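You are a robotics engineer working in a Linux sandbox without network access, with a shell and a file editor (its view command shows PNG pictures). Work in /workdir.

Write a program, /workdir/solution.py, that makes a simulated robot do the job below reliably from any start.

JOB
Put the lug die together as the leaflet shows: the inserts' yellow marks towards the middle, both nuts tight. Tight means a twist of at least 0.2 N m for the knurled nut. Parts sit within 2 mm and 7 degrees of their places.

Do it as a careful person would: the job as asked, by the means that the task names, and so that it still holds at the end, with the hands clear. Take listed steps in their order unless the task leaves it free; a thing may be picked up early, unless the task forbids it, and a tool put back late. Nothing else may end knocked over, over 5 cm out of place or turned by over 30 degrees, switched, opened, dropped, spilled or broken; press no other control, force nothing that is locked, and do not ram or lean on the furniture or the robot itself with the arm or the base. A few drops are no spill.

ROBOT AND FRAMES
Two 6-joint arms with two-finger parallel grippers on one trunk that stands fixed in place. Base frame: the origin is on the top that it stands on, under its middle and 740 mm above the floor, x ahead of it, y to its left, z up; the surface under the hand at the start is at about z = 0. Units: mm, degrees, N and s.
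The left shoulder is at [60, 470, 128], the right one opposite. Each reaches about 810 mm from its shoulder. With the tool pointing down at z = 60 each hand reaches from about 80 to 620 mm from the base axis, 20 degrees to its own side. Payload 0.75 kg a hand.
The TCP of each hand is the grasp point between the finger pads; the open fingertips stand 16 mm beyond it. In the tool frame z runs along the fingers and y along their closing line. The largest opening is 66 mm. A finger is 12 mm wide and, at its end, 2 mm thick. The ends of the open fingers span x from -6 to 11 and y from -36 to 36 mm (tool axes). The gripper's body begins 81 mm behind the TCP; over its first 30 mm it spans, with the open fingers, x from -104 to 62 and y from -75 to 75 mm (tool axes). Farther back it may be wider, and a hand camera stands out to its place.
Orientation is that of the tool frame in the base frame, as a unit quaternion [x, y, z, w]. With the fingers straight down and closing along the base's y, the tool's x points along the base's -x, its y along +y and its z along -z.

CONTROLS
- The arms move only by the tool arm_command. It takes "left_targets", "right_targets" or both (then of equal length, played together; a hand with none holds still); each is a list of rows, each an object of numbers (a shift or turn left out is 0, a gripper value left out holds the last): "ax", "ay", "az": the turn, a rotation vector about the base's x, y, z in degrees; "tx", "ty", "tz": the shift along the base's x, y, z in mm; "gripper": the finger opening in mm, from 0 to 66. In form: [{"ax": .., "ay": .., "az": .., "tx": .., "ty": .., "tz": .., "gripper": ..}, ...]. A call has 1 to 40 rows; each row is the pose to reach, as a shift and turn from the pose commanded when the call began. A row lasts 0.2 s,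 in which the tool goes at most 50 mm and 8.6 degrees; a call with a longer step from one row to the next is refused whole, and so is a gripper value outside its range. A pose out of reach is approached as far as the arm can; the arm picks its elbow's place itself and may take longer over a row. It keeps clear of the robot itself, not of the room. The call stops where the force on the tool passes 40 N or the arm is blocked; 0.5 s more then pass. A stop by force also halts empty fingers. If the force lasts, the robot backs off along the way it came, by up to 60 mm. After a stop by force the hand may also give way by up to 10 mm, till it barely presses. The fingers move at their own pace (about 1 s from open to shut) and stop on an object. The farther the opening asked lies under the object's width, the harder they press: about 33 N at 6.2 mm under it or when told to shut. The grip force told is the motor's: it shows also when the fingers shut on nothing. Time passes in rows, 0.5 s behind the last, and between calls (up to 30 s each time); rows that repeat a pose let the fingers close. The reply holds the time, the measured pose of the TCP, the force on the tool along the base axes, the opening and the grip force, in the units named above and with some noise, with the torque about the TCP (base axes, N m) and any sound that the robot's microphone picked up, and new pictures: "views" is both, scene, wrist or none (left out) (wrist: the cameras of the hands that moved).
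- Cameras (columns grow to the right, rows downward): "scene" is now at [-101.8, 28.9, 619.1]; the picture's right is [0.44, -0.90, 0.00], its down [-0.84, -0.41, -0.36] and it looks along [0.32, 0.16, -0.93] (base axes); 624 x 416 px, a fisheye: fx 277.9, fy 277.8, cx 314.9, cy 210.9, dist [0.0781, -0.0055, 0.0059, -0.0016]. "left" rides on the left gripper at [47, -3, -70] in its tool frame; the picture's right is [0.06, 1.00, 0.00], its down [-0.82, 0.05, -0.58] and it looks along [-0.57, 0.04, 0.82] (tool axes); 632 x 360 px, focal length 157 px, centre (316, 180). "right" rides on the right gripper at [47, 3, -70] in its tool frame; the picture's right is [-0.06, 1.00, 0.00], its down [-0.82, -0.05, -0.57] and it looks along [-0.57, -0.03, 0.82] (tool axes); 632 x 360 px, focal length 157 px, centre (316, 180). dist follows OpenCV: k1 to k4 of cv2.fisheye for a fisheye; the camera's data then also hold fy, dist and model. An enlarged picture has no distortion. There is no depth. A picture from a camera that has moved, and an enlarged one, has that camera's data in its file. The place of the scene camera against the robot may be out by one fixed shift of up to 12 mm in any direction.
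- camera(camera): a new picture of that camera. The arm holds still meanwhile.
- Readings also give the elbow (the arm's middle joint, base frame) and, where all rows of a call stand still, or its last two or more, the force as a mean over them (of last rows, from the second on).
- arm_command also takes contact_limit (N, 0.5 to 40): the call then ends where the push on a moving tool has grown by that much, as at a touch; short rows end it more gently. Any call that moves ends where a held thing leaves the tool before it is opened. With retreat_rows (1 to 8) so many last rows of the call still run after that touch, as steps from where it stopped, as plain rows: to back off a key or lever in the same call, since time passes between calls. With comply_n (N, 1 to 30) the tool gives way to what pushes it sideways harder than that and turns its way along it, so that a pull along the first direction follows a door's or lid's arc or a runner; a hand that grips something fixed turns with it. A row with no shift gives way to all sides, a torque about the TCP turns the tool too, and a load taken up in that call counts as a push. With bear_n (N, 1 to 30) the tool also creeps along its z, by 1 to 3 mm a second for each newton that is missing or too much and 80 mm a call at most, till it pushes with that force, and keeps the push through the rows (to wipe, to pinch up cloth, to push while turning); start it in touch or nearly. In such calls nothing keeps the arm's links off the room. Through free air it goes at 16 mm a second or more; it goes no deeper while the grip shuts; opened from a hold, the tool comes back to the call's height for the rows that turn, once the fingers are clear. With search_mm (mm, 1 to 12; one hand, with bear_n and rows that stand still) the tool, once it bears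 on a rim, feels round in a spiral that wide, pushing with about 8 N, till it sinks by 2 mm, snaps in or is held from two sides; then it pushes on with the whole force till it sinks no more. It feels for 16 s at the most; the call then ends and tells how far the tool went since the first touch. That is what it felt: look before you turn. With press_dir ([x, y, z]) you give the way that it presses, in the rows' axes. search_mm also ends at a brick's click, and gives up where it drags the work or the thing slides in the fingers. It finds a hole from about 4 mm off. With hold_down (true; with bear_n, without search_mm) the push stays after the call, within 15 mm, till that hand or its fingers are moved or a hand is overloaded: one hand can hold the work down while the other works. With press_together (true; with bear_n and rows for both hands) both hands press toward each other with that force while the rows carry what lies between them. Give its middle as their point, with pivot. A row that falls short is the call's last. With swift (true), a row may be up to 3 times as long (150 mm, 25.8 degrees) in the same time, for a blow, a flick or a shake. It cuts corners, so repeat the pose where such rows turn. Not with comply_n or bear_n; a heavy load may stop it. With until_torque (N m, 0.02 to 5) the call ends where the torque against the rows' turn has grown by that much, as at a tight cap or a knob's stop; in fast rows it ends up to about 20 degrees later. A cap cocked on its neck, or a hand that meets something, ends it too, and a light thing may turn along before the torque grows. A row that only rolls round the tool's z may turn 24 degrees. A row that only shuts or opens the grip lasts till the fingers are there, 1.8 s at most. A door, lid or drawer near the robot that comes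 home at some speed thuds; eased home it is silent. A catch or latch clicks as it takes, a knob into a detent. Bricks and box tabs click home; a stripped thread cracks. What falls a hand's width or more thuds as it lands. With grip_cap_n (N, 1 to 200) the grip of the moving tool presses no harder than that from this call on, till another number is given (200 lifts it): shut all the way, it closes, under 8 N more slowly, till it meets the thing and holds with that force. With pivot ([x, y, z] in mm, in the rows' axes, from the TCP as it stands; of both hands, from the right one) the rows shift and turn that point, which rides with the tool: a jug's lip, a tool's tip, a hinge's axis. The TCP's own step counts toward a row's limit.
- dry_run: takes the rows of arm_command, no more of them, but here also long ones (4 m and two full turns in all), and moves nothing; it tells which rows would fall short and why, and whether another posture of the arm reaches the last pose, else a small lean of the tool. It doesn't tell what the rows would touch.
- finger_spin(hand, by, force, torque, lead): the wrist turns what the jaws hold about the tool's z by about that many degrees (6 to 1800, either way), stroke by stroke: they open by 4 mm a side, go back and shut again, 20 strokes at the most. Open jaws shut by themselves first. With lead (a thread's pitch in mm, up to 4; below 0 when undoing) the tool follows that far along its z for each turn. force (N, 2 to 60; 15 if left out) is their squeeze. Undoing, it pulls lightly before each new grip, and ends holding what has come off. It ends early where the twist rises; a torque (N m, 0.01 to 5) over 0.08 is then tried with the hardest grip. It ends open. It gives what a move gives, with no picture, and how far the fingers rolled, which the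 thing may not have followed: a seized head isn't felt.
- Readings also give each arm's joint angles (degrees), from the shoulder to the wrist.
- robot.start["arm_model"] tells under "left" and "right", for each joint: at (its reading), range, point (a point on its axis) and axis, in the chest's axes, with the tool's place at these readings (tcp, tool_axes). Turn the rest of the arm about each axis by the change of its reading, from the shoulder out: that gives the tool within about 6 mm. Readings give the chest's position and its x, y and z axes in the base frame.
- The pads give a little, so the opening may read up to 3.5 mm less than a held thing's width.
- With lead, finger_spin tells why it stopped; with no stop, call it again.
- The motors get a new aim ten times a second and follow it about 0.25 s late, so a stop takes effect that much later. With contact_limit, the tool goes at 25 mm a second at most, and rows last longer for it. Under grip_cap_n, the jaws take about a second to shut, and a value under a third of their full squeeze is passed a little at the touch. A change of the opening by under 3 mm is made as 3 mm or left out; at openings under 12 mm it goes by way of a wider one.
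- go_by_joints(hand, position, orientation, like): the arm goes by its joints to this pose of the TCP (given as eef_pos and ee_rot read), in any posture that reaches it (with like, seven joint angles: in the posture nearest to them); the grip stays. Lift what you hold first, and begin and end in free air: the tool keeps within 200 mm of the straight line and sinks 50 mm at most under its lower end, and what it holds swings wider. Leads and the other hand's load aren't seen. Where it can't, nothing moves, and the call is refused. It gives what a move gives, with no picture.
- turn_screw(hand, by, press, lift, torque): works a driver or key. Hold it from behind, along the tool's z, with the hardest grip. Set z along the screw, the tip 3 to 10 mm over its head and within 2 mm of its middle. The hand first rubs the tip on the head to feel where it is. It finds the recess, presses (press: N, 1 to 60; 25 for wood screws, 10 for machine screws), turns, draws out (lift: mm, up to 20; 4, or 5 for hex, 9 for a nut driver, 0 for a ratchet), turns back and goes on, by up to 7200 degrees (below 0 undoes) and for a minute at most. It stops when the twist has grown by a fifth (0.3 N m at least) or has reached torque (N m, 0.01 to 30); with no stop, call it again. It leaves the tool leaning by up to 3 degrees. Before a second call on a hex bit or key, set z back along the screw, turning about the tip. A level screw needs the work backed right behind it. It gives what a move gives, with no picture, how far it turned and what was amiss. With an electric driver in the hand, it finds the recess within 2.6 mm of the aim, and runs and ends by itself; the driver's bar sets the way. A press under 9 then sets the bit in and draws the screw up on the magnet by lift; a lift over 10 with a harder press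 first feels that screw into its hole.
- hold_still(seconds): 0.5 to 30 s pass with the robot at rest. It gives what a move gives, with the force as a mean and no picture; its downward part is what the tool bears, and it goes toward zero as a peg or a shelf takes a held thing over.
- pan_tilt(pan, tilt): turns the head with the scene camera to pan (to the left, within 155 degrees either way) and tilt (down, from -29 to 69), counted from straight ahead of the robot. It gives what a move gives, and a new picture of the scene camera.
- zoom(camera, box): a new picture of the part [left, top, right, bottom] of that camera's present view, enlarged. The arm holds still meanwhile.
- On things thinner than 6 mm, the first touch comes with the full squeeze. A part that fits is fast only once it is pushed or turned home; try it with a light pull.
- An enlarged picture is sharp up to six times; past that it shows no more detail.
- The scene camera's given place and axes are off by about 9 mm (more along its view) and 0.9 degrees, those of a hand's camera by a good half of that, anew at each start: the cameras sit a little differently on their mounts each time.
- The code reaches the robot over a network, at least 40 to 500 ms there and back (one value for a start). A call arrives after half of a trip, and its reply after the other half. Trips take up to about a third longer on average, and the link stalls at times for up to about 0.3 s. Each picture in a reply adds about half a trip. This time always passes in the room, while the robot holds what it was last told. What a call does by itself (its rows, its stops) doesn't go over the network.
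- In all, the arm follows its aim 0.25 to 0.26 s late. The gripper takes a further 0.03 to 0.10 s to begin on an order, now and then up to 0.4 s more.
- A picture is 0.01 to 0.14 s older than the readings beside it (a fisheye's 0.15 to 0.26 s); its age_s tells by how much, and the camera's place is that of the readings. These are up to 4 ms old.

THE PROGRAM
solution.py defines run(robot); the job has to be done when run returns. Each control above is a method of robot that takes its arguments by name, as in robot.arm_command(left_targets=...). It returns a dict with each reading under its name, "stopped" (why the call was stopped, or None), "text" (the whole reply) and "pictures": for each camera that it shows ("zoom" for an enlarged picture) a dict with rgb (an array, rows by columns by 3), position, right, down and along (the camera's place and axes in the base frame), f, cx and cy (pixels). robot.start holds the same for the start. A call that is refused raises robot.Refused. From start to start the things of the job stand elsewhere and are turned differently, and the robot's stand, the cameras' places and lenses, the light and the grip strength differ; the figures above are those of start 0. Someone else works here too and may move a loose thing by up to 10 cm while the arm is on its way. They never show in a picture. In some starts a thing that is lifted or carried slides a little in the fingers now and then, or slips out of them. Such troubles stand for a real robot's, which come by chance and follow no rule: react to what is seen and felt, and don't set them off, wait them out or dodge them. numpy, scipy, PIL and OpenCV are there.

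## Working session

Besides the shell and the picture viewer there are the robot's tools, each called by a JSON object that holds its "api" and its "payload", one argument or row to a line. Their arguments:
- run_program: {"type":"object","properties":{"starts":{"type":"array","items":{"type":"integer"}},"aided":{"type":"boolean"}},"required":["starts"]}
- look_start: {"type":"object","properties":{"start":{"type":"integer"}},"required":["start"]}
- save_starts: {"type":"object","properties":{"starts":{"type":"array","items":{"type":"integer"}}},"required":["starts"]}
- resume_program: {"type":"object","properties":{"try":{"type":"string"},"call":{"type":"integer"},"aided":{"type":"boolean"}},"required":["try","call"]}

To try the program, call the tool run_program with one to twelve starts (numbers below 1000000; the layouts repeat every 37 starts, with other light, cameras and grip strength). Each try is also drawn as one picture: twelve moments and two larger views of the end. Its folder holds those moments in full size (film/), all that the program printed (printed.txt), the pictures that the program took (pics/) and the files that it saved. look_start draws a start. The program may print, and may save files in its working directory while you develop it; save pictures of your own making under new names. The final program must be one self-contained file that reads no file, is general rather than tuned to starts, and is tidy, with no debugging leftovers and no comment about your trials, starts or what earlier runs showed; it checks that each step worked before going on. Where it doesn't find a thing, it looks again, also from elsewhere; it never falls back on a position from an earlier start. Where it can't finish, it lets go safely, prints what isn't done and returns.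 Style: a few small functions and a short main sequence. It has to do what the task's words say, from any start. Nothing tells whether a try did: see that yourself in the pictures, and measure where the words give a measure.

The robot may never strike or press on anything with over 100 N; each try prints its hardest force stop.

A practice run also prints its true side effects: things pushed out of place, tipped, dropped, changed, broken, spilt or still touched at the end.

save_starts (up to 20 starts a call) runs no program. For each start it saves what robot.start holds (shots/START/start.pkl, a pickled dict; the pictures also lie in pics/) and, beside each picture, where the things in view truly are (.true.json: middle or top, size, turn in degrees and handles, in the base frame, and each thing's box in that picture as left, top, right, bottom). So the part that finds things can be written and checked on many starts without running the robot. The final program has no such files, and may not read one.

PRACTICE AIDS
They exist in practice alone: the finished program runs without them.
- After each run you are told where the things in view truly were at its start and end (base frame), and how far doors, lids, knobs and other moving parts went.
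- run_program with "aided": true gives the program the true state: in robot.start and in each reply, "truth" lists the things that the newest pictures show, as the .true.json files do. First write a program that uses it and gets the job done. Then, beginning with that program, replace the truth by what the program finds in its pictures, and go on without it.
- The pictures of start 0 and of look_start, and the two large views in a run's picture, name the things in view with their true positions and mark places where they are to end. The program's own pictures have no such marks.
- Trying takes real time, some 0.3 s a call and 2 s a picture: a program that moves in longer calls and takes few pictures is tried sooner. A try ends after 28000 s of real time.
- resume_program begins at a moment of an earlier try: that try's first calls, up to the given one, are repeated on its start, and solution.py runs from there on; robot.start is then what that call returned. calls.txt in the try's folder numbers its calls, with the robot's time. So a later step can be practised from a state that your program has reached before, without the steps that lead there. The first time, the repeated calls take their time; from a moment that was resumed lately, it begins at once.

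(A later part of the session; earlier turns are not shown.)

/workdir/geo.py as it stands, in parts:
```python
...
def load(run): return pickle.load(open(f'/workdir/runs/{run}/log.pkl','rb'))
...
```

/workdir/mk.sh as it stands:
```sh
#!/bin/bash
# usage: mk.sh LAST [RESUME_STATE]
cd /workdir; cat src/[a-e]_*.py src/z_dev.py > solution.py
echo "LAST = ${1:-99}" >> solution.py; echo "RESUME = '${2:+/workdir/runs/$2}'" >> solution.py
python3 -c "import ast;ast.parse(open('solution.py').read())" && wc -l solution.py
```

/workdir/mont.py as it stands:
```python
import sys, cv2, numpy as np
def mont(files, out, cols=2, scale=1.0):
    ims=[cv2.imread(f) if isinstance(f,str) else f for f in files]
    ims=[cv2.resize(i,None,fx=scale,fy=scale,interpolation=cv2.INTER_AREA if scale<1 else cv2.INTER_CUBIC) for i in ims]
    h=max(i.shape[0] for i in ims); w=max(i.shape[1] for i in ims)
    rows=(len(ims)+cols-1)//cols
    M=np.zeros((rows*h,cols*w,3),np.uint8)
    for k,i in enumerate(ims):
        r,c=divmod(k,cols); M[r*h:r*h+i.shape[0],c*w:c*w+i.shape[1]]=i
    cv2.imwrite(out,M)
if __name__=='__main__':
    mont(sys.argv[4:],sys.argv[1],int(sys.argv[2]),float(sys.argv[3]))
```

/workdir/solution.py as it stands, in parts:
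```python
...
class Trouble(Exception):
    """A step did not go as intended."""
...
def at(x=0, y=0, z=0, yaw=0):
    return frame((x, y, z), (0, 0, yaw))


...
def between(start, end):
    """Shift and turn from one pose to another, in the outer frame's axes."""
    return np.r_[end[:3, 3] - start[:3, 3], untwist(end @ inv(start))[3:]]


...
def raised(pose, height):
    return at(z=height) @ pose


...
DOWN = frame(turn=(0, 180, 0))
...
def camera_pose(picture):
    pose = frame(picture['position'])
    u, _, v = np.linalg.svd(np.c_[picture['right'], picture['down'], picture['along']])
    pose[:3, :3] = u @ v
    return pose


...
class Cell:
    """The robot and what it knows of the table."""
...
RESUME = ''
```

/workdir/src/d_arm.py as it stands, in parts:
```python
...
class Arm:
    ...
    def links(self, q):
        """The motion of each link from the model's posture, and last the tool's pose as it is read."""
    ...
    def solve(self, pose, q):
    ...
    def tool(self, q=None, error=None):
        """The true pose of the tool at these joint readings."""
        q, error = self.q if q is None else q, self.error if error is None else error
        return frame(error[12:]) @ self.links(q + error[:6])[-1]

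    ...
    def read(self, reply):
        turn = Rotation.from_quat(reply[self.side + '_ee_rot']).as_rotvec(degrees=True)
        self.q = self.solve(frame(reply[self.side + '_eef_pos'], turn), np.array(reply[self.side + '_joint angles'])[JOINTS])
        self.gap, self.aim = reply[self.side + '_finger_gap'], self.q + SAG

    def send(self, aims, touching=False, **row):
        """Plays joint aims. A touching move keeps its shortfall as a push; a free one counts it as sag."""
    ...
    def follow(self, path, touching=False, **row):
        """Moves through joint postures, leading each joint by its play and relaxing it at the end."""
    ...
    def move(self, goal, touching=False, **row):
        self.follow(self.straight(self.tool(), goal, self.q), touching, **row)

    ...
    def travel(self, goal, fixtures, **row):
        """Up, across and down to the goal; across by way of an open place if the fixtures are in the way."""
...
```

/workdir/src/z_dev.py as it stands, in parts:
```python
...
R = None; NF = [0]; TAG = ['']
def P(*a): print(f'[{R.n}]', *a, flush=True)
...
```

```bash
cd /workdir && cat src/d_arm.py
```

```text
# ---------------------------------------------------------------- an arm

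JOINTS = [0, 1, 3, 4, 5, 6]
PLAY = np.array([.12, .75, .28, .11, .16, .13])   # how far a joint's aim must lead before the joint slides
SAG = np.array([0, -1.5, -.38, 0, 0, 0])          # aim less reading, at rest
ERROR_DOUBT = np.array([3] * 6 + [4] * 3 + [.6] * 3 + [8, 8, .5])
CRUISE = 115                                      # height that clears everything on the mat


class Arm:
    """Kinematics with fitted errors (joint offsets, camera mount, foot), and moves that allow for friction."""

    def __init__(self, robot, side):
        self.robot, self.side, self.sign = robot, side, 1 if side == 'left' else -1
        model, chest = robot.start['arm_model'][side], np.array(robot.start['chest position'])
        self.zero, self.limits, self.axes = (np.array(model[key])[JOINTS] for key in ('at', 'range', 'axis'))
        self.axes /= norm(self.axes, axis=1, keepdims=True)
        self.pivots = np.array(model['point'])[JOINTS] + chest
        self.home = frame(model['tcp'] + chest, Rotation.from_matrix(np.array(model['tool_axes']).T).as_rotvec(degrees=True))
        self.error, self.load, self.q = np.zeros(15), None, self.zero
        self.read(robot.start)
        self.mount = inv(self.links(self.q)[-1]) @ camera_pose(robot.start['pictures'][side])

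    def links(self, q):
        """The motion of each link from the model's posture, and last the tool's pose as it is read."""
        out = [np.eye(4)]
        for axis, pivot, angle in zip(self.axes, self.pivots, q - self.zero):
            turn = frame(turn=axis * angle)
            turn[:3, 3] = pivot - turn[:3, :3] @ pivot
            out.append(out[-1] @ turn)
        return out[1:] + [out[-1] @ self.home]

    def solve(self, pose, q):
        for _ in range(25):
            *links, tool = self.links(q)
            axes = np.array([link[:3, :3] @ axis for link, axis in zip(links, self.axes)])
            levers = tool[:3, 3] - [apply(link, pivot) for link, pivot in zip(links, self.pivots)]
            step = np.linalg.solve(np.r_[np.radians(np.cross(axes, levers)).T, axes.T], between(tool, pose))
            q = q + step * min(1, 25 / (np.abs(step).max() + 1e-9))
            if np.abs(step).max() < .02:
                return q
        raise Trouble('a pose is out of reach')

    def tool(self, q=None, error=None):
        """The true pose of the tool at these joint readings."""
        q, error = self.q if q is None else q, self.error if error is None else error
        return frame(error[12:]) @ self.links(q + error[:6])[-1]

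    def eye(self, q, error=None):
        error = self.error if error is None else error
        return self.tool(q, error) @ self.mount @ twist(error[6:12])

    def stretch(self, pose):
        """From the shoulder to the wrist."""
        return apply(pose, (0, 0, -200)) - self.error[12:] - self.pivots[1]

    def joints(self, pose, near=None):
        """The readings at which the tool truly has this pose."""
        if near is None:
            x, y, _ = self.stretch(pose)
            bearing, yaw = np.degrees(np.arctan2([y, -pose[0, 1]], [x, pose[1, 1]]))
            near = np.array([-self.sign * bearing, 15, 80, 0, 85, self.sign * ((yaw - bearing + 180) % 360 - 180)])
        return self.solve(frame(-self.error[12:]) @ pose, near + self.error[:6]) - self.error[:6]

    def slack(self, pose):
        """By how much the pose is within reach and the joints' ranges; negative if it is not."""
        spare = 601 - norm(self.stretch(pose))
        if spare < 0:
            return spare
        try:
            q = self.joints(pose)
        except Trouble:
            return -1
        return min(spare, (q - self.limits[:, 0]).min() - 4, (self.limits[:, 1] - q).min() - 4, q[4] - 15)

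    def body(self, gap=None):
        """The hand with what it holds, in the tool frame."""
        hand = PALM + fingers(self.gap if gap is None else gap)
        return hand + self.load[0].kind.shape.moved(self.load[1]) if self.load else hand

    def read(self, reply):
        turn = Rotation.from_quat(reply[self.side + '_ee_rot']).as_rotvec(degrees=True)
        self.q = self.solve(frame(reply[self.side + '_eef_pos'], turn), np.array(reply[self.side + '_joint angles'])[JOINTS])
        self.gap, self.aim = reply[self.side + '_finger_gap'], self.q + SAG

    def send(self, aims, touching=False, **row):
        """Plays joint aims. A touching move keeps its shortfall as a push; a free one counts it as sag."""
        for first in range(0, len(aims), 40):
            start, batch = self.links(self.aim)[-1], aims[first:first + 40]
            rows = [dict(zip(('tx', 'ty', 'tz', 'ax', 'ay', 'az'), between(start, self.links(aim)[-1]).tolist()), **row)
                    for aim in batch]
            reply = self.robot.arm_command(**{self.side + '_targets': rows})
            self.read(reply)
            if reply['stopped']:
                raise Trouble(f"the {self.side} arm was stopped: {reply['stopped']}")
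            if touching or first + 40 < len(aims):
                self.aim = batch[-1]

    def follow(self, path, touching=False, **row):
        """Moves through joint postures, leading each joint by its play and relaxing it at the end."""
        aims, last = [self.aim], self.q
        for q in path:
            aim = q + SAG + PLAY * np.clip((q - last) / .05, -1, 1)
            change = between(self.links(aims[-1])[-1], self.links(aim)[-1])
            swing = max(norm(change[:3]) / 36, norm(change[3:]) / 7.5, np.abs(aim - aims[-1]).max() / 7.5,
                        np.abs(aim - aims[-1])[:3].max() / 3.5)
            aims += list(np.linspace(aims[-1], aim, int(swing) + 2)[1:])
            last = q
        self.send(aims[1:] + [aims[-1], last + SAG], touching, **row)

    def straight(self, start, end, q):
        change = between(start, end)
        path = [q]
        for share in np.linspace(0, 1, int(norm(change[:3]) / 15) + 2)[1:]:
            path.append(self.joints(shifted(start, change * share), path[-1]))
        return path[1:]

    def move(self, goal, touching=False, **row):
        self.follow(self.straight(self.tool(), goal, self.q), touching, **row)

    def settle(self, goal, tolerance, tries=6):
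        """Corrects until the fingertips, or the ends of what they hold, are that near their place sideways."""
        probes = [(PAD, 0, TIP)]
        if self.load:
            part, held = self.load
            probes = apply(held, [(s * np.ptp(part.kind.shape.edges[:, 0]) * .4, 0, 0) for s in BOTH])
        for _ in range(tries):
            miss = apply(self.tool(), probes) - apply(goal, probes)
            if norm(miss[:, :2], axis=1).max() < tolerance and np.abs(miss[:, 2]).max() < max(.8, tolerance):
                return
            self.move(goal)

    def grip(self, gap):
        aim = self.aim
        self.send([aim] * 3, True, gripper=float(gap))

    def aloft(self, pose):
        """The pose lifted to cruising height, and drawn in if that is out of reach."""
        lowest = apply(pose, self.load[1][:3, 3] if self.load else (0, 0, TIP))[2]
        pose = raised(pose, max(0, CRUISE - lowest))
        x, y, z = self.stretch(pose)
        excess = max(0, 1 - np.sqrt(597 ** 2 - z ** 2) / np.hypot(x, y))
        return at(-x * excess, -y * excess) @ pose

    def travel(self, goal, fixtures, **row):
        """Up, across and down to the goal; across by way of an open place if the fixtures are in the way."""
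        self.move(self.aloft(self.tool()))
        over = self.aloft(goal)
        start, end = self.q, self.joints(over)
        hub = self.joints(at(230, 260 * self.sign, 190) @ DOWN)[:5]

        def room(route):
            postures = np.vstack([np.linspace(a, b, 12) for a, b in zip([start] + route, route)])
            return min(8, *(self.body(66).distance(apply(inv(self.tool(q)), fixtures)) for q in postures))

        route = max([end], [np.r_[hub, start[5]], np.r_[hub, end[5]], end], key=room)
        self.follow(route, **row)
        self.move(goal)

    def sight(self, q):
        """What the camera would show at these readings, with the hand and its load in the way."""
        blockers = [(fingers(self.gap, .6), self.tool(q))]
        if self.load:
            blockers.append((self.load[0].kind.shape, self.tool(q) @ self.load[1]))
        return View(self.robot.start['pictures'][self.side], self.eye(q), blockers)

    def look(self, points, margin):
        """A picture enlarged to the points and a margin in mm round them."""
        sight = self.sight(self.q)
        pixels = sight.project(points)
        size = np.array(sight.rgb.shape[1::-1])
        pad = margin * sight.f / np.median(apply(inv(sight.pose), points)[:, 2])
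        low, high = np.clip(pixels.min(0) - pad, 0, size), np.clip(pixels.max(0) + pad, 0, size)
        half = size / 2 * np.clip(((high - low) / size).max(), 1 / 6, 1)
        middle = np.clip((low + high) / 2, half, size - half)
        box = np.r_[middle - half, middle + half].round().astype(int).tolist()
        picture = self.robot.zoom(camera=self.side, box=box)['pictures']['zoom']
        self.q = self.solve(camera_pose(picture) @ inv(self.mount), self.q)
        return View(picture, self.eye(self.q), self.sight(self.q).blockers)

    def misfit(self, error, sightings, pose):
        """How far the error model is from explaining (readings, pose in the camera) of one thing."""
        offs = [untwist(inv(pose) @ self.eye(q, error) @ seen) / (.25, .25, .35, .15, .15, .1) for q, seen in sightings]
        return np.r_[np.ravel(offs), error / ERROR_DOUBT]

    def learn(self, sightings, pose):
        self.error = least_squares(self.misfit, self.error, args=(sightings, pose), loss='soft_l1', f_scale=2).x

    def insight(self, q):
        """What a sighting from this posture tells about the errors, as an information matrix."""
        sightings = [(q, frame((0, 0, 190)))]
        pose = self.eye(q) @ sightings[0][1]
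        slope = np.array([self.misfit(self.error + d * .01, sightings, pose)[:6] * 100 for d in np.eye(15)])
        return slope @ slope.T
```

```bash
cd /workdir && cat src/e_job.py
```

```text
# ---------------------------------------------------------------- the job

@dataclass
class Seat:
    name: str
    place: np.ndarray     # in the base's frame
    gate: float           # height of the part's underside where it first meets the die
    guide: 'Seat' = None  # the seat of the part that has the holes for it
    part: Thing = None


def leaflet_steps():
    ejector = Seat('ejector plate', at(z=BASE_TOP), 51)
    holder = Seat('holder plate', at(z=51), 86)
    runner = Seat('runner block', at(z=51 + POCKET), 65, holder)
    inserts = [Seat('insert', at(yaw=yaw) @ at(-26.5, 0, 51 + POCKET), 73.5, holder) for yaw in HALF_TURN]
    return [*[Seat('rail', at(63 * s, 0, BASE_TOP), 86) for s in BOTH], ejector,
            *[Seat('ejector pin', at(x, y, 20), 27, ejector) for x, y in PIN_PLACES],
            *[Seat('spring', at(40.5 * s, 0, 27), 51) for s in BOTH], holder, runner, *inserts,
            Seat('sprue cone', at(z=63.5), 73.5, runner),
            *[Seat('core pin', insert.place @ at(0, 4.4, 0), 70.5, insert) for insert in inserts],
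            *[Seat('washer', at(63 * s, 0, 65), 86) for s in BOTH],
            *[Seat('nut', at(63 * s, 0, 67), 86) for s in BOTH]]


NUDGES = [(0, 0)] * 2 + [(r * np.cos(a), r * np.sin(a)) for r in (.7, 1.4) for a in np.arange(6) * 2.4 + r]
LOOSE = (10, 10, .7, .3, .3, 5)


class Cell:
    """The robot and what it knows of the table."""

    def __init__(self, robot):
        self.robot, self.arms = robot, [Arm(robot, side) for side in ('left', 'right')]
        self.things, self.head_error, self.out = [], None, list(self.arms)
        self.fixtures = np.vstack([shape.points() for shape in ROBOT])

    def named(self, name):
        stock = [guest for thing in self.things if thing.name in STOCK for guest in thing.guests]
        return [thing for thing in self.things + stock if thing.name == name]

    @property
    def base(self):
        return self.named('die base')[0]

    def obstacles(self, near, but=None):
        points = [apply(part.pose, part.kind.shape.points()) for thing in self.things
                  for part in [thing, *thing.guests] if part is not but]
        points = np.vstack([self.fixtures, *points])
        return points[norm(points[:, :2] - near[:2, 3], axis=1) < 260]

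    def park(self, keep=None):
        for arm in self.out:
            if arm is not keep:
                arm.travel(at(330, 450 * arm.sign, 260) @ DOWN, self.fixtures)
        self.out = [keep] if keep else []

    def survey(self):
        self.park()
        view = photograph_table(self.robot)
        if self.head_error is None:
            self.head_error = head_camera_error(view, read_table(view)[1])
        view.pose = self.head_error @ view.pose
        leaflet, self.things = read_table(view)
        self.fixtures = np.vstack([shape.points() for shape in ROBOT + [LEAFLET.moved(leaflet)]])

    def calibrate(self, arm):
        """Fits the arm's errors to views of one large part from well spread postures."""
        self.park(arm)
        for thing in self.things:
            points = self.obstacles(thing.pose)
            poses = [at(*thing.pose[:2, 3], 30, yaw) @ frame(turn=lean) @ DOWN @ frame((-15, 0, -125))
                     for yaw in range(0, 360, 30) for lean in ((0, 0, 0), (28, 0, 0), (-28, 0, 0), (0, 28, 0), (0, -28, 0))]
            poses = [pose for pose in poses if arm.slack(pose) > 10 and arm.body(66).distance(apply(inv(pose), points)) > 22]
            if len(poses) > 15:
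                break
        insights = [arm.insight(arm.joints(pose)) for pose in poses]
        known, sightings = np.diag(1 / ERROR_DOUBT ** 2), []
        while len(sightings) < 8:
            if not poses:
                raise Trouble(f'the {arm.side} arm cannot be calibrated')
            first = not sightings
            k = np.argmax([arm.body(66).distance(apply(inv(pose), points)) - 100 * pose[2, 2] for pose in poses] if first
                          else [np.linalg.slogdet(known + insight)[1] for insight in insights])
            arm.travel(raised(poses.pop(k), 30 * first), self.fixtures, gripper=66)
            insight, reach = insights.pop(k), (45, 35, 25, 15)[min(3, len(sightings))]
            view = arm.look(apply(thing.pose, thing.shape.points()), reach * .7)
            pose, met = view.fit(thing.shape, thing.pose, LOOSE[:2] + (20, 5, 5, 8), reach, range(-8, 9, 2))
            pose, met = view.fit(thing.shape, pose, LOOSE[:2] + (20, 5, 5, 8), 3)
            if met > .55:
                known += insight
                sightings.append((arm.q, inv(view.pose) @ pose))
                arm.learn(sightings, thing.pose)

    # ------------------------------------------------------------ choosing how to take hold

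    def best_turn(self, arm, part, pose, grasp, rise, points):
        """The cost and pose of the best of the part's equal turns for handling it there."""
        body, options = PALM + fingers(opening(part.kind)), [(np.inf, pose)]
        for turn in part.kind.turns:
            tool = pose @ at(yaw=turn) @ grasp
            slack = arm.slack(raised(tool, rise))
            if slack > 0:
                above = points[points[:, 2] > apply(tool, (PAD, 0, TIP))[2] - 1]
                room = body.distance(apply(inv(tool), above))
                if room > .3:
                    cost = 12 / min(room, 12) + 10 / min(slack + 2, 30) + abs(arm.joints(tool)[5]) / 300
                    options.append((cost, pose @ at(yaw=turn)))
        return min(options, key=lambda option: option[0])

    def plan(self, part, pose, rise, arms):
        """The best (cost, arm, grasp, part's turned pose, target's turned pose) for moving the part to pose."""
        here, there = self.obstacles(part.pose, part), self.obstacles(pose, part)
        best = (np.inf, None)
        for lean, grasp in grasps(part):
            for arm in arms if abs(lean) / 4 + 3 < best[0] else ():
                cost, source = self.best_turn(arm, part, part.pose, grasp, hover(part.kind), here)
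                if cost < best[0]:
                    more, target = self.best_turn(arm, part, pose, grasp, rise, there)
                    best = min(best, (cost + more + abs(lean) / 4, arm, grasp, source, target), key=lambda plan: plan[0])
        return best

    # ------------------------------------------------------------ looking

    def locate(self, arm, thing, near=None):
        """Looks at a thing on the mat (near: only round this point); gives its pose and the view."""
        points = apply(thing.pose, thing.shape.points())
        if near is not None:
            shown = apply(thing.pose, arm.sight(arm.q).visible(thing.shape, thing.pose)[0])
            order = np.argsort(norm(shown - near, axis=1))
            points = shown[order[:max(250, len(order) // 2)]] if len(shown) else points
        for reach, yaws in ((5, (0,)), (20, range(-9, 10, 3))):
            view = arm.look(points, reach + 2)
            pose, met = view.fit(thing.shape, thing.pose, LOOSE, reach, yaws)
            if met > .5:
                thing.place = level(pose)
                return pose, view
        raise Trouble(f'the {thing.name} is not where it was')

    def locate_guest(self, view, host_pose, part, sigma):
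        """Refines where a part sits in its host, in a view of the host."""
        others = sum((g.kind.shape.moved(g.place) for g in part.host.guests if g is not part), part.host.kind.shape)
        blockers, view.blockers = view.blockers, view.blockers + [(others, host_pose)]
        pose, met = view.fit(part.kind.shape, host_pose @ part.place, sigma)
        view.blockers = blockers
        return inv(host_pose) @ pose, met

    def check_hold(self, arm):
        """Looks at how the part lies in the fingers."""
        part, held = arm.load
        tool = arm.tool()
        view = arm.look(apply(tool @ held, part.kind.shape.points()), 4)
        view.blockers = view.blockers[:1]
        pose, met = view.fit(part.kind.shape, arm.tool() @ held, (1, .7, .4, .3, .6, .4))
        arm.load = part, inv(arm.tool()) @ pose

    # ------------------------------------------------------------ handling

    def pick(self, arm, part, grasp, source):
        self.park(arm)
        kind, turn = part.kind, inv(part.pose) @ source
        arm.travel(raised(source @ grasp, hover(kind)), self.fixtures, gripper=float(opening(kind)))
        pose, view = self.locate(arm, part.host or part, part.pose[:3, 3] if part.host else None)
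        if part.host:
            pose = pose @ self.locate_guest(view, pose, part, (.4, .4, .2, .4, .4, 1))[0]
        goal = pose @ turn @ grasp
        arm.settle(raised(goal, hover(kind) - 18), 1.5)
        arm.settle(raised(goal, 3), 1)
        arm.settle(goal, .7, 4)
        arm.grip(0)
        if abs(arm.gap + 1 - kind.width) > 2.9:
            raise Trouble(f'the {part.name} was not gripped')
        x, _, z = apply(inv(arm.tool()), pose[:3, 3])
        lean = untwist(inv(arm.tool()) @ goal)[4]
        held = frame(turn=(0, lean, 0)) @ inv(grasp)
        held[:3, 3] = x, 0, z
        (part.host.guests if part.host else self.things).remove(part)
        arm.load, part.host = (part, held), None
        arm.move(raised(arm.tool(), hover(kind)))

    def viewpoint(self, arm, goal, seat):
        """A tool pose over the die from which enough of it shows past the held part."""
        base, points = self.base, self.obstacles(goal)
        poses = [raised(goal, seat.gate + 10 - seat.place[2, 3])]
        high = raised(goal, max(100, seat.gate + 10) - seat.place[2, 3])
        poses += [frame(goal[:3, :2] @ shift * (1, 1, 0)) @ high
                  for shift in ((-35, 0), (0, 60), (0, -60), (-70, 0), (0, 90), (0, -90))]
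        poses = poses[:1] + [pose for pose in poses[1:]
                             if arm.slack(pose) > 0 and arm.body().distance(apply(inv(pose), points)) > 6]
        counts = [len(arm.sight(arm.joints(pose)).visible(base.shape, base.pose)[0]) for pose in poses]
        return next(pose for pose, count in zip(poses, counts) if count >= min(250, .8 * max(counts)))

    def aim_at(self, arm, seat, turn):
        """Looks at the held part and the die; gives the tool's pose with the part in its seat."""
        arm.travel(self.viewpoint(arm, self.base.pose @ seat.place @ turn @ inv(arm.load[1]), seat), self.fixtures)
        self.check_hold(arm)
        pose, view = self.locate(arm, self.base, apply(self.base.pose, seat.place[:3, 3]))
        place = seat.place
        if seat.guide:
            guide = seat.guide.part
            guide.place = level(self.locate_guest(view, pose, guide, (.4, .4, .05, .05, .05, .5))[0], guide.place[2, 3])
            place = guide.place @ inv(seat.guide.place) @ place
        return pose @ place @ turn @ inv(arm.load[1])

    def put_in(self, arm, seat, turn):
        part = arm.load[0]
        goal = self.aim_at(arm, seat, turn)
        height = seat.gate - seat.place[2, 3]
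        arm.move(raised(goal, max(height + 8, height_over(arm, goal))))
        for x, y in NUDGES:
            arm.settle(raised(at(x, y) @ goal, height + 2), .35)
            height = sink(arm, at(x, y) @ goal)
            if height < 3:
                break
        else:
            raise Trouble(f'the {part.name} does not go in')
        arm.follow([arm.q], True)
        if part.name == 'nut':
            screw_down(arm)
        arm.grip(opening(part.kind))
        arm.load = None
        part.host, part.place, seat.part = self.base, seat.place, part
        self.base.guests.append(part)
        arm.move(raised(arm.tool(), hover(part.kind)))
        self.check_seat(arm, seat)

    def check_seat(self, arm, seat):
        pose, view = self.locate(arm, self.base, apply(self.base.pose, seat.place[:3, 3]))
        place, met = self.locate_guest(view, pose, seat.part, (1, 1, 1, 1, 1, 2))
        seat.part.place = level(place, seat.place[2, 3])

    def move_closer(self, part, pose, rise):
        """Sets the part down on a free spot from which one arm can bring it to pose."""
        spots = [at(x, y) for x, y in product(range(90, 400, 30), range(-240, 241, 30))]
        points = np.vstack([self.obstacles(spot, part) for spot in (at(250, -160), at(250, 160), at(100))])
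        points = points[points[:, 2] < 100, :2]
        radius = norm(part.kind.shape.points()[:, :2], axis=1).max()
        spots = [spot for spot in spots if norm(points - spot[:2, 3], axis=1).min() > max(radius + 15, 45)]
        spots.sort(key=lambda spot: max(norm(arm.stretch(spot @ DOWN)) for arm in self.arms))
        for spot, yaw in product(spots[:12], (0,) if part.kind.turns is ROUND else (0, 90, 45, 135)):
            stand_in = Thing(part.name, spot @ at(yaw=yaw))
            if self.plan(stand_in, pose, rise, self.arms)[1]:
                _, arm, *how = self.plan(part, stand_in.pose, hover(part.kind), self.arms)
                if arm:
                    self.pick(arm, part, *how[:2])
                    return self.put_down(arm, how[2])
        raise Trouble(f'the {part.name} cannot be brought to the die')

    def put_down(self, arm, pose):
        part, held = arm.load
        goal = pose @ inv(held)
        arm.travel(raised(goal, hover(part.kind)), self.fixtures)
        arm.settle(raised(goal, 3), 1)
        sink(arm, goal)
        arm.follow([arm.q], True)
        part.place = level(arm.tool() @ held)
        arm.grip(opening(part.kind))
        arm.load = None
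        self.things.append(part)
        arm.move(raised(arm.tool(), hover(part.kind)))

    def fill(self, seat):
        pose, rise = self.base.pose @ seat.place, seat.gate + 10 - seat.place[2, 3]
        parts = sorted(self.named(seat.name), key=lambda part: norm(part.pose[:3, 3] - pose[:3, 3]))
        if not parts:
            raise Trouble(f'no {seat.name} is in sight')
        plans = [(self.plan(part, pose, rise, self.arms), part) for part in parts[:2]]
        (cost, arm, *how), part = min(plans, key=lambda entry: entry[0][0])
        if not arm:
            self.move_closer(part, pose, rise)
            cost, arm, *how = self.plan(part, pose, rise, self.arms)
        grasp, source, target = how
        self.pick(arm, part, grasp, source)
        self.put_in(arm, seat, inv(pose) @ target)


def opening(kind):
    return min(66, max(13, kind.width + 10))


def hover(kind):
    """How far the hand rises from a grip for the fingertips to be well over the part."""
    return kind.shape.points()[:, 2].max() - kind.tips + 24


def grasps(part):
    """The ways to hold a part, as (lean about the closing line, tool pose in the part's frame)."""
    centre = 0 if part.name == 'nut' else PAD
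    for lean, spin in product((0,) if part.name == 'nut' else (0, 15, -15, 30, -30),
                              HALF_TURN if part.kind.turns is ONE_WAY else ONE_WAY):
        lift = 5.5 * abs(np.sin(np.radians(lean))) * (part.kind.tips > 0)
        yield lean, at(z=part.kind.tips + lift, yaw=spin) @ frame(turn=(0, lean, 0)) @ DOWN @ at(-centre, 0, -TIP)


def height_over(arm, goal):
    point = arm.load[1][:3, 3]
    return apply(arm.tool(), point)[2] - apply(goal, point)[2]


def sink(arm, goal):
    """Lowers the load step by step until it rests on something; gives its height over the goal."""
    asked = height_over(arm, goal)
    for step in range(40):
        before = height_over(arm, goal)
        asked -= 4 if step < 2 or before < 10 else 6
        arm.follow([arm.joints(raised(goal, asked), arm.q)], True)
        height = height_over(arm, goal)
        if height - asked > 5 and before - height < 1 or height < -8:
            break
    return height


def screw_down(arm):
    for _ in range(5):
        reply = arm.robot.finger_spin(hand=arm.side, by=1800, force=15, torque=.4, lead=1.25)
        arm.read(reply)
        print(reply['text'])


def run(robot):
    cell = Cell(robot)
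    cell.survey()
    for arm in cell.arms:
        cell.calibrate(arm)
    for seat in leaflet_steps():
        cell.fill(seat)
    cell.park()
```

```bash
cd /workdir && cat src/z_dev.py off.py o1.py
```

```text
# ================================================================ development hooks
import os, pickle, sys, time, traceback, json
np.set_printoptions(precision=2, suppress=True, linewidth=200)
class Rec:
    def __init__(s, robot):
        s.r, s.start, s.Refused, s.n, s.log, s.last, s.real = robot, robot.start, robot.Refused, 0, [], {}, 0
    def __getattr__(s, name):
        f = getattr(s.r, name)
        def g(**k):
            t = time.time(); o = f(**k); s.n += 1; s.real += time.time() - t; s.last.update(o)
            if 'sound' in o.get('text', '') or o.get('stopped'):
                P('  !!', name, o.get('stopped'), [l for l in o['text'].split('\n') if 'sound' in l])
            s.log.append((s.n, name, k, {a: b for a, b in o.items() if a not in ('pictures', 'text')}))
            return o
        return g
R = None; NF = [0]; TAG = ['']
def P(*a): print(f'[{R.n}]', *a, flush=True)
def draw(view, items):
    im = view.rgb[..., ::-1].copy()
    for k, (shape, T) in enumerate(items):
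        for p in view.visible(shape, T)[1]: cv2.circle(im, tuple(np.round(p * 8).astype(int).tolist()), 4, [(255, 0, 255), (0, 255, 0)][k], -1, cv2.LINE_AA, 3)
    return im
_fit = View.fit
def fit(s, shape, prior, sigma, reach=0, yaws=(0,)):
    pose, met = _fit(s, shape, prior, sigma, reach, yaws)
    if s.rgb.shape[0] < 400:
        who = sys._getframe(1).f_code.co_name; NF[0] += 1; name = f'fits/{R.n:04d}_{NF[0]:03d}_{who}'
        os.makedirs('fits', exist_ok=True); cv2.imwrite(name + '.jpg', draw(s, [(shape, pose)]))
        P(f'  fit {NF[0]} {who} met {met:.2f} n {len(s.visible(shape, pose)[0])} f {s.f:.0f}', untwist(inv(prior) @ pose))
        pickle.dump((R.n, s.f, s.centre, s.pose, [(b.__dict__, p) for b, p in s.blockers], shape.__dict__, prior, sigma, reach, yaws, pose, met), open(name + '.pkl', 'wb'))
        cv2.imwrite(f'fits/{R.n:04d}.png', s.rgb[..., ::-1])
    return pose, met
View.fit = fit
def wrap(owner, name, after=None, before=None):
    f = getattr(owner, name) if owner else globals()[name]
    def g(*a, **k):
        n = R.n
        if before: before(*a, **k)
        o = f(*a, **k)
        if after: after(o, R.n - n, *a, **k)
        return o
    setattr(owner, name, g) if owner else globals().__setitem__(name, g)
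def miss(arm, goal):
    p = arm.load[1][:3, 3] if arm.load else np.array((PAD, 0, TIP))
    return np.r_[apply(arm.tool(), p) - apply(goal, p), between(goal, arm.tool())[3:]]
wrap(Arm, 'settle', lambda o, n, arm, goal, tol, *a: P(f'  settle {tol} in {n}', miss(arm, goal)))
wrap(None, 'sink', lambda o, n, arm, goal: P(f'  sink {o:.2f} in {n}', miss(arm, goal), 'F', R.last[arm.side + '_wrist_force']))
wrap(Arm, 'grip', lambda o, n, arm, gap: P('  grip', gap, '->', arm.gap))
wrap(Arm, 'learn', lambda o, n, arm, s, p: P('  learn', arm.error, 'rms %.2f' % arm.misfit(arm.error, s, p)[:-15].std()))
wrap(Cell, 'pick', None, lambda c, arm, part, grasp, source: P('PICK', arm.side, part.name, untwist(source)[[0, 1, 5]], 'lean %.0f' % np.degrees(np.arcsin(grasp[0, 2])), 'q', arm.joints(source @ grasp).round()))
wrap(Cell, 'put_in', None, lambda c, arm, seat, turn: P('PUT', seat.name, seat.place[:3, 3], 'turn %.0f' % untwist(turn)[5]))
wrap(Cell, 'survey', lambda o, n, c: P('SURVEY', len(c.things)))
def save(cell, seats, k):
    start = {a: b for a, b in cell.robot.start.items()}
    robot = cell.robot; cell.robot = None
    for a in cell.arms: a.robot = None
    import io
    class Pk(pickle.Pickler):
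        def persistent_id(s, o):
            if isinstance(o, Kind): return ('kind', next(n for n in KINDS if KINDS[n] is o))
            if isinstance(o, type) and o.__name__ in ('Cell', 'Arm', 'Thing', 'Seat', 'Shape'): return ('cls', o.__name__)
    with open(f'state{k:02d}.pkl', 'wb') as f: Pk(f).dump((cell, seats, k, robot.start, R.n))
    cell.robot = robot
    for a in cell.arms: a.robot = robot
def restore(path):
    class Up(pickle.Unpickler):
        def persistent_load(s, p): return KINDS[p[1]] if p[0] == 'kind' else globals()[p[1]]
    cell, seats, k, R.start, R.n = Up(open(path, 'rb')).load()
    cell.robot = R
    for a in cell.arms: a.robot = R
    for seat, new in zip(seats, leaflet_steps()): seat.place, seat.gate = new.place, new.gate
    return cell, seats, k
def run(robot):
    global R
    R = Rec(robot); t0 = time.time()
    try:
        if RESUME: cell, seats, first = restore(RESUME)
        else:
            cell, seats, first = Cell(R), leaflet_steps(), 0
            cell.survey()
            for arm in cell.arms: cell.calibrate(arm)
        for k in range(first, min(LAST, len(seats))):
            save(cell, seats, k); P(f'===== STEP {k} {seats[k].name} real {time.time() - t0:.0f} robot {R.real:.0f} sim {R.last.get("time_s")}')
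            cell.fill(seats[k])
        save(cell, seats, LAST); P('end of steps'); cell.park()
    except Exception:
        P(traceback.format_exc()[-700:])
    pickle.dump(R.log, open('log.pkl', 'wb'))
    for i in range(12): print('.')
import sys,time,pickle,glob,os
for f in sorted(glob.glob('/workdir/src/[a-e]_*.py')): exec(open(f).read())
from mont import mont
np.set_printoptions(precision=2,suppress=True,linewidth=200)
def mk(d):
    s=Shape(); s.__dict__.update(d); return s
def getfit(f):
    n,ff,c,pose,bl,sh,prior,sigma,reach,yaws,out,met=pickle.load(open(f,'rb'))
    v=View(dict(rgb=cv2.imread(os.path.dirname(f)+f'/{n:04d}.png')[...,::-1].copy(),f=ff,cx=c[0]+.5,cy=c[1]+.5),pose,[(mk(b),p) for b,p in bl])
    return v,mk(sh),prior,sigma,reach,yaws,out,met,n
def draw(view, items, scale=1):
    im = cv2.resize(view.rgb[..., ::-1].copy(),None,fx=scale,fy=scale,interpolation=cv2.INTER_CUBIC)
    for k, (shape, T) in enumerate(items):
        for p in view.visible(shape, T)[1]: cv2.circle(im, tuple(np.round(((p+.5)*scale-.5) * 8).astype(int).tolist()), 4, [(255, 0, 255), (0, 255, 0)][k%2], -1, cv2.LINE_AA, 3)
    return im
class FakeRobot:
    def __init__(s,start): s.start=start
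def start_of(run):
    return pickle.load(open(f'/workdir/shots/{int(run.split("start")[1])}/start.pkl','rb'))
from off import *
def search(v,sh,prior,reach,tries=12):
    rng=np.random.default_rng(0); best=(prior,0)
    for i in range(tries):
        guess=prior@twist(rng.normal(size=6)*(.3,.3,.3,.07,.07,.07)*reach*(i>0)*.7)
        p,m=v.fit(sh,guess,(20,20,20,5,5,8),reach,(-3,0,3)); p,m=v.fit(sh,p,(20,20,20,5,5,8),4)
        best=max(best,(p,m),key=lambda b:b[1])
        if best[1]>.8: break
    return best,i
out={}
for run in sys.argv[1:]:
    st=start_of(run); L=pickle.load(open(f'runs/{run}/log.pkl','rb'))
    for f in sorted(glob.glob(f'runs/{run}/fits/*.pkl'))[::2]:
        v,sh,prior,sigma,reach,yaws,o,met,n=getfit(f); side=L[n-1][2]['camera']
        t=time.time(); (p,m),i=search(v,sh,prior,max(reach,25)); print(n,side,'%.2f %.2f'%(met,m),i,'%.1f'%(time.time()-t),end=' | ')
        import json
        pics=sorted(glob.glob(f'runs/{run}/pics/*zoom.json')); k=sum(1 for l in L[:n] if l[1]=='zoom')-1; pic=json.load(open(pics[k]))
        arm=Arm(FakeRobot(st),side); arm.read(L[n-2][3]); q0=arm.q; q=arm.solve(camera_pose(pic)@inv(arm.mount),arm.q)
        out.setdefault((run,side),[]).append((q,inv(v.pose)@p,prior,m,q-q0,pic.get('age_s')))
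pickle.dump(out,open('o1.pkl','wb')); print()
for (run,side),S in out.items():
    arm=Arm(FakeRobot(start_of(run)),side); s=[(a,b) for a,b,*_ in S]; arm.learn(s,S[0][2]); print(run,side,arm.error)
    r=arm.misfit(arm.error,s,S[0][2])[:-15].reshape(-1,6)*(.25,.25,.35,.15,.15,.1)
    for a,b in zip(r,S): print('  ',a,b[0].round(),b[4])
```

```bash
cd /workdir && ls runs && python3 - <<'E'
import pickle,numpy as np
np.set_printoptions(precision=2,suppress=True,linewidth=200)
o=pickle.load(open('o1.pkl','rb'))
for k,S in o.items():
    print(k)
    for s in S: print('  ',s[0].round(),s[4],s[5],'%.2f'%s[3])
L=pickle.load(open('runs/012_start4/log.pkl','rb'))
for l in L[14:40]:
    k=l[2]; 
    print(l[0],l[1],[ (a,len(b)) for a,b in k.items() if 'targets' in a], l[3].get('time_s'))
E
```

```text
002_start0
003_start0
004_start0
005_start0
006_start0
006_start1
006_start2
006_start4
007_start0
008_start0
009_start1
009_start2
009_start4
010_start10
010_start12
010_start15
010_start17
010_start19
010_start3
010_start4
010_start5
010_start7
010_start8
010_start9
011_start3
012_start3
012_start4
('012_start3', 'left')
   [ 80.  20.  72.  -0.  89. -10.] [-0.15 -0.14  0.27  0.1  -0.28 -0.21] 0.118 0.80
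   [  65.   -3.  115.   27.   55. -161.] [-0.21  0.3  -0.35 -0.02  0.34 -0.15] 0.131 0.91
   [ 87.  -8. 120. -20.  45. 127.] [ 0.11  0.03  0.06 -0.23  0.04  0.14] 0.13 0.87
   [ 63.  31.  65.  24.  97. -29.] [-0.15 -0.    0.13  0.02 -0.1  -0.22] 0.129 0.85
   [ 62.  26.  75.  23.  95. 149.] [-0.03  0.35 -0.59 -0.05  0.39  0.07] 0.102 0.91
('012_start4', 'left')
   [52. 28. 66. 28. 90. -8.] [-0.14 -0.11  0.31  0.07 -0.   -0.34] 0.03 0.90
   [ 85.   5. 106. -29.  56. 162.] [-0.03  0.04  0.04 -0.16 -0.11  0.03] 0.048 0.89
   [ 86.  44.  44. -27. 105.  27.] [ 0.   -0.35  0.72  0.15 -0.29  0.18] 0.041 0.86
   [  64.    0.  112.   15.   45. -121.] [-0.25  0.12 -0.06 -0.03  0.16 -0.25] 0.044 0.93
   [ 55.  42.  48.  22. 107. 153.] [-0.05  0.42 -0.62 -0.04  0.15  0.03] 0.047 0.93
   [  87.   36.   59.  -27.  100. -149.] [-0.11  0.18 -0.34 -0.18  0.22 -0.35] 0.02 0.80
   [ 87.  10.  99. -29.  59. -16.] [-0.06 -0.12  0.25 -0.    0.02 -0.03] 0.034 0.87
   [ 60.   3. 109.  18.  47.  54.] [ 0.03 -0.09  0.11  0.03 -0.08 -0.08] 0.032 0.87
('012_start4', 'right')
   [ 72.  38.  41.  -0. 101. -18.] [-0.05  0.02 -0.07 -0.08  0.06 -0.01] 0.039 0.80
   [ 84.   9. 100. -27.  57. 155.] [ 0.06 -0.02  0.07 -0.08 -0.1   0.17] 0.045 0.88
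   [  67.    1.  109.   16.   44. -124.] [-0.26 -0.07  0.11  0.49 -0.01 -0.67] 0.035 0.83
   [54. 29. 68. 27. 86. 80.] [-0.05  0.17 -0.29  0.01  0.17 -0.07] 0.02 0.96
   [ 78.   3. 109. -11.  41. -68.] [-0.12 -0.07  0.09  0.15 -0.1  -0.26] 0.033 0.80
   [ 86.  42.  44. -25. 103. 110.] [ 0.07  0.1  -0.1  -0.08 -0.08  0.06] 0.026 0.90
   [ 55.  29.  68.  29.  85. -99.] [-0.13  0.18 -0.23 -0.03  0.16 -0.2 ] 0.029 0.94
   [  88.   39.   51.  -24.  100. -157.] [ 0.    0.19 -0.32  0.04  0.06 -0.04] 0.04 0.88
15 zoom [] None
16 zoom [] None
17 zoom [] None
18 zoom [] None
19 zoom [] None
20 arm_command [('left_targets', 3)] 28.7
21 arm_command [('left_targets', 16)] 32.9
22 arm_command [('left_targets', 3)] 34.3
23 zoom [] None
24 arm_command [('left_targets', 3)] 36.5
25 arm_command [('left_targets', 25)] 42.4
26 arm_command [('left_targets', 3)] 43.8
27 zoom [] None
28 arm_command [('left_targets', 3)] 46.0
29 arm_command [('left_targets', 21)] 51.1
30 arm_command [('left_targets', 3)] 52.5
31 zoom [] None
32 arm_command [('left_targets', 3)] 54.7
33 arm_command [('left_targets', 22)] 60.1
34 arm_command [('left_targets', 3)] 61.6
35 zoom [] None
36 arm_command [('left_targets', 3)] 63.8
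37 arm_command [('left_targets', 39)] 72.5
38 arm_command [('left_targets', 3)] 74.0
39 zoom [] None
40 arm_command [('left_targets', 3)] 76.4
```

```bash
cd /workdir && python3 - <<'E'
import re
p='src/d_arm.py'; s=open(p).read()
old=s[s.index('    def send(self'):s.index('    def follow(self')]
new='''    def send(self, aims, touching=False, **row):
        """Plays joint aims. A touching move keeps its shortfall as a push; a free one counts it as sag."""
        while aims:
            start = self.links(self.aim)[-1]
            steps = [between(start, self.links(aim)[-1]) for aim in aims[:40]]
            count = next((k for k, step in enumerate(steps) if norm(step[3:]) > 110), len(steps))
            rows = [dict(zip(('tx', 'ty', 'tz', 'ax', 'ay', 'az'), step.tolist()), **row) for step in steps[:count]]
            reply = self.robot.arm_command(**{self.side + '_targets': rows})
            self.read(reply)
            if reply['stopped']:
                raise Trouble(f"the {self.side} arm was stopped: {reply['stopped']}")
            if touching or aims[count:]:
                self.aim = aims[count - 1]
            aims = aims[count:]

'''
s=s.replace(old,new).replace('norm(change[3:]) / 7.5','norm(change[3:]) / 7')
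open(p,'w').write(s)
p='src/z_dev.py'; s=open(p).read()
s=s.replace("def P(*a): print(f'[{R.n}]', *a, flush=True)","def P(*a):\n    with open('dev.txt', 'a') as f: print(f'[{R.n}]', *a, file=f)")
s=s.replace("    for i in range(12): print('.')\n","")
s=s.replace("    try:\n        if RESUME:","    try:\n        if 'experiment' in globals(): experiment(R); pickle.dump(R.log, open('log.pkl', 'wb')); return\n        if RESUME:")
s=s.replace("P(traceback.format_exc()[-700:])","P(traceback.format_exc()[-700:]); print(traceback.format_exc()[-200:])")
open(p,'w').write(s)
E
./mk.sh 0; cat >> solution.py <<'E'
def experiment(R):
    cell = Cell(R); rng = np.random.default_rng(1)
    for arm in cell.arms:
        for k in range(6):
            goal = at(rng.uniform(220, 420), arm.sign * rng.uniform(100, 400), 200, rng.uniform(-90, 90)) @ DOWN
            arm.travel(goal, cell.fixtures)
            if k % 2: arm.move(raised(goal, -20))
            q0 = arm.q.copy(); t0 = R.last['time_s']; T0 = arm.tool()
            P(arm.side, k, 'q', q0, 'err', between(raised(goal, -20 * (k % 2)), T0))
            pic = R.zoom(camera=arm.side, box=[100, 100, 300, 214])['pictures']['zoom']
            q = arm.solve(camera_pose(pic) @ inv(arm.mount), arm.q); P('   zoom', q - q0, between(T0, arm.tool(q)))
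            for j in range(3):
                arm.read(R.hold_still(seconds=[.5, .5, 3][j])); P('   %.1f' % (R.last['time_s'] - t0), arm.q - q0, between(T0, arm.tool()))
            pic = R.zoom(camera=arm.side, box=[100, 100, 300, 214])['pictures']['zoom']
            q = arm.solve(camera_pose(pic) @ inv(arm.mount), arm.q); P('   zoom', q - q0, between(T0, arm.tool(q)))
        arm.travel(at(330, 450 * arm.sign, 260) @ DOWN, cell.fixtures)
E
```

```text
1124 solution.py
```

{"api": "run_program", "payload": {
  "starts": [4]
}}

```text
start 4: the program ran to its end; ended at 49 s after 27 calls; force stops 0; side effects: none; picture: runs/013_start4/film.png
truly, at the start (base frame, mm): die base middle [220.0, 13.0, 43.0], turned -81.0 degrees; spacer rail middle [306.0, 216.0, 17.0], turned 59.0 degrees; spacer rail middle [248.0, 359.0, 17.0], turned -153.0 degrees; ejector plate middle [349.0, 81.0, 5.0], turned 171.0 degrees; ejector pin middle [166.0, -231.0, 32.0], turned -73.0 degrees; ejector pin middle [176.0, -263.0, 32.0], turned -73.0 degrees; ejector pin middle [186.0, -294.0, 32.0], turned -73.0 degrees; ejector pin middle [196.0, -326.0, 32.0], turned -73.0 degrees; return spring middle [281.0, -136.0, 12.0], turned -18.0 degrees; return spring middle [520.0, -245.0, 12.0], turned -20.0 degrees; holder plate middle [413.0, 386.0, 7.0], turned 22.0 degrees; runner block middle [228.0, 270.0, 8.0], turned 119.0 degrees; cavity insert middle [178.0, 166.0, 8.0], turned -68.0 degrees; cavity insert middle [542.0, 289.0, 8.0], turned 141.0 degrees; sprue cone middle [309.0, -82.0, 15.0], turned 121.0 degrees; washer middle [298.0, -238.0, 15.0], turned -103.0 degrees
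truly, at the end (base frame, mm): die base middle [220.0, 13.0, 43.0], turned -81.0 degrees; spacer rail middle [306.0, 216.0, 17.0], turned 59.0 degrees; spacer rail middle [248.0, 359.0, 17.0], turned -153.0 degrees; ejector plate middle [349.0, 81.0, 5.0], turned 171.0 degrees; ejector pin middle [166.0, -231.0, 32.0], turned -73.0 degrees; ejector pin middle [176.0, -263.0, 32.0], turned -73.0 degrees; ejector pin middle [186.0, -294.0, 32.0], turned -73.0 degrees; ejector pin middle [196.0, -326.0, 32.0], turned -73.0 degrees; return spring middle [281.0, -136.0, 12.0], turned -18.0 degrees; return spring middle [520.0, -245.0, 12.0], turned -20.0 degrees; holder plate middle [413.0, 386.0, 7.0], turned 22.0 degrees; runner block middle [228.0, 270.0, 8.0], turned 119.0 degrees; cavity insert middle [178.0, 166.0, 8.0], turned -68.0 degrees; cavity insert middle [542.0, 289.0, 8.0], turned 141.0 degrees; sprue cone middle [309.0, -82.0, 15.0], turned 121.0 degrees; washer middle [298.0, -238.0, 15.0], turned -103.0 degrees
ped: {reply['stopped']}")
<run_path>.Trouble: the left arm was stopped: stopped in row 13 (left hand): the arm was blocked (upper arm on something outside); the commanded pose is now the measured one
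```

```bash
cd /workdir && cat runs/013_start4/dev.txt; tail -3 runs/013_start4/calls.txt | cut -c1-300
```

```text
[3] left 0 q [ 17.77 -15.62 112.04  -0.14  83.58 -46.35] err [-0.66  1.26 -0.4   0.1  -0.06 -0.06]
[4]    zoom [-0.2  -0.01  0.06  0.02  0.04 -0.19] [-0.1   0.99 -0.25  0.01  0.09  0.01]
[5]    1.9 [-0.03 -0.06  0.03  0.03 -0.09 -0.03] [ 0.1   0.    0.1  -0.06 -0.1  -0.  ]
[6]    3.2 [-0.03 -0.06  0.02  0.03 -0.07 -0.03] [ 0.1   0.    0.2  -0.06 -0.1  -0.  ]
[7]    7.1 [-0.01 -0.04 -0.02  0.03 -0.05 -0.02] [ 0.2  -0.1   0.3  -0.06 -0.1  -0.  ]
[8]    zoom [-0.18 -0.04  0.02 -0.    0.02 -0.18] [ 0.1   0.87  0.1   0.   -0.01 -0.01]
[12] left 1 q [38.38 17.53 75.24 -0.13 87.23 24.57] err [ 0.87 -0.75  1.8   0.1  -0.13  0.02]
[13]    zoom [-0.07 -0.11  0.27  0.11 -0.2  -0.11] [-0.21  0.41 -0.59 -0.11  0.04 -0.03]
[14]    1.8 [ 0.01 -0.02  0.04  0.   -0.03  0.01] [-0.1  0.  -0.1  0.   0.   0. ]
[15]    3.1 [ 0.03 -0.02  0.05  0.   -0.03  0.03] [-0.2 -0.1 -0.1  0.   0.   0. ]
[16]    7.0 [ 0.04 -0.02  0.09  0.   -0.07  0.04] [-0.3 -0.2 -0.3  0.   0.   0. ]
[17]    zoom [-0.03 -0.09  0.29  0.1  -0.19 -0.11] [-0.45  0.22 -0.81 -0.07  0.07 -0.07]
[20] left 2 q [37.12  9.64 83.15  0.1  87.47 46.02] err [-0.64  0.84 -0.7   0.1   0.24  0.02]
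[21]    zoom [-0.   -0.06  0.16  0.08 -0.23 -0.09] [-0.05 -0.29 -0.41 -0.14 -0.06 -0.08]
[22]    1.9 [-0.01 -0.1   0.06  0.01 -0.12 -0.01] [ 0.1  -0.    0.4  -0.11 -0.12  0.  ]
[23]    3.2 [-0.01 -0.07 -0.01  0.01 -0.07 -0.01] [ 0.2  -0.1   0.6  -0.11 -0.12  0.  ]
[24]    7.1 [-0.05 -0.1  -0.12 -0.07 -0.03 -0.16] [ 0.7   0.2   1.3  -0.1  -0.24 -0.11]
[25]    zoom [-0.01 -0.13 -0.05 -0.05 -0.06 -0.07] [ 0.35  0.06  1.23 -0.11 -0.23 -0.07]
[27]   !! arm_command stopped in row 13 (left hand): the arm was blocked (upper arm on something outside); the commanded pose is now the measured one []
[27]    ~~~~~~~~~~^^^
  File "solution.py", line 1130, in experiment
    arm.travel(goal, cell.fixtures)
    ~~~~~~~~~~^^^^^^^^^^^^^^^^^^^^^
  File "solution.py", line 664, in travel
    self.follow(route, **row)
    ~~~~~~~~~~~^^^^^^^^^^^^^^
  File "solution.py", line 616, in follow
    self.send(aims[1:] + [aims[-1], last + SAG], touching, **row)
    ~~~~~~~~~^^^^^^^^^^^^^^^^^^^^^^^^^^^^^^^^^^^^^^^^^^^^^^^^^^^^
  File "solution.py", line 601, in send
    raise Trouble(f"the {self.side} arm was stopped: {reply['stopped']}")
<run_path>.Trouble: the left arm was stopped: stopped in row 13 (left hand): the arm was blocked (upper arm on something outside); the commanded pose is now the measured one

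25 43.7 s zoom
26 45.3 s arm_command
27 48.7 s arm_command
```

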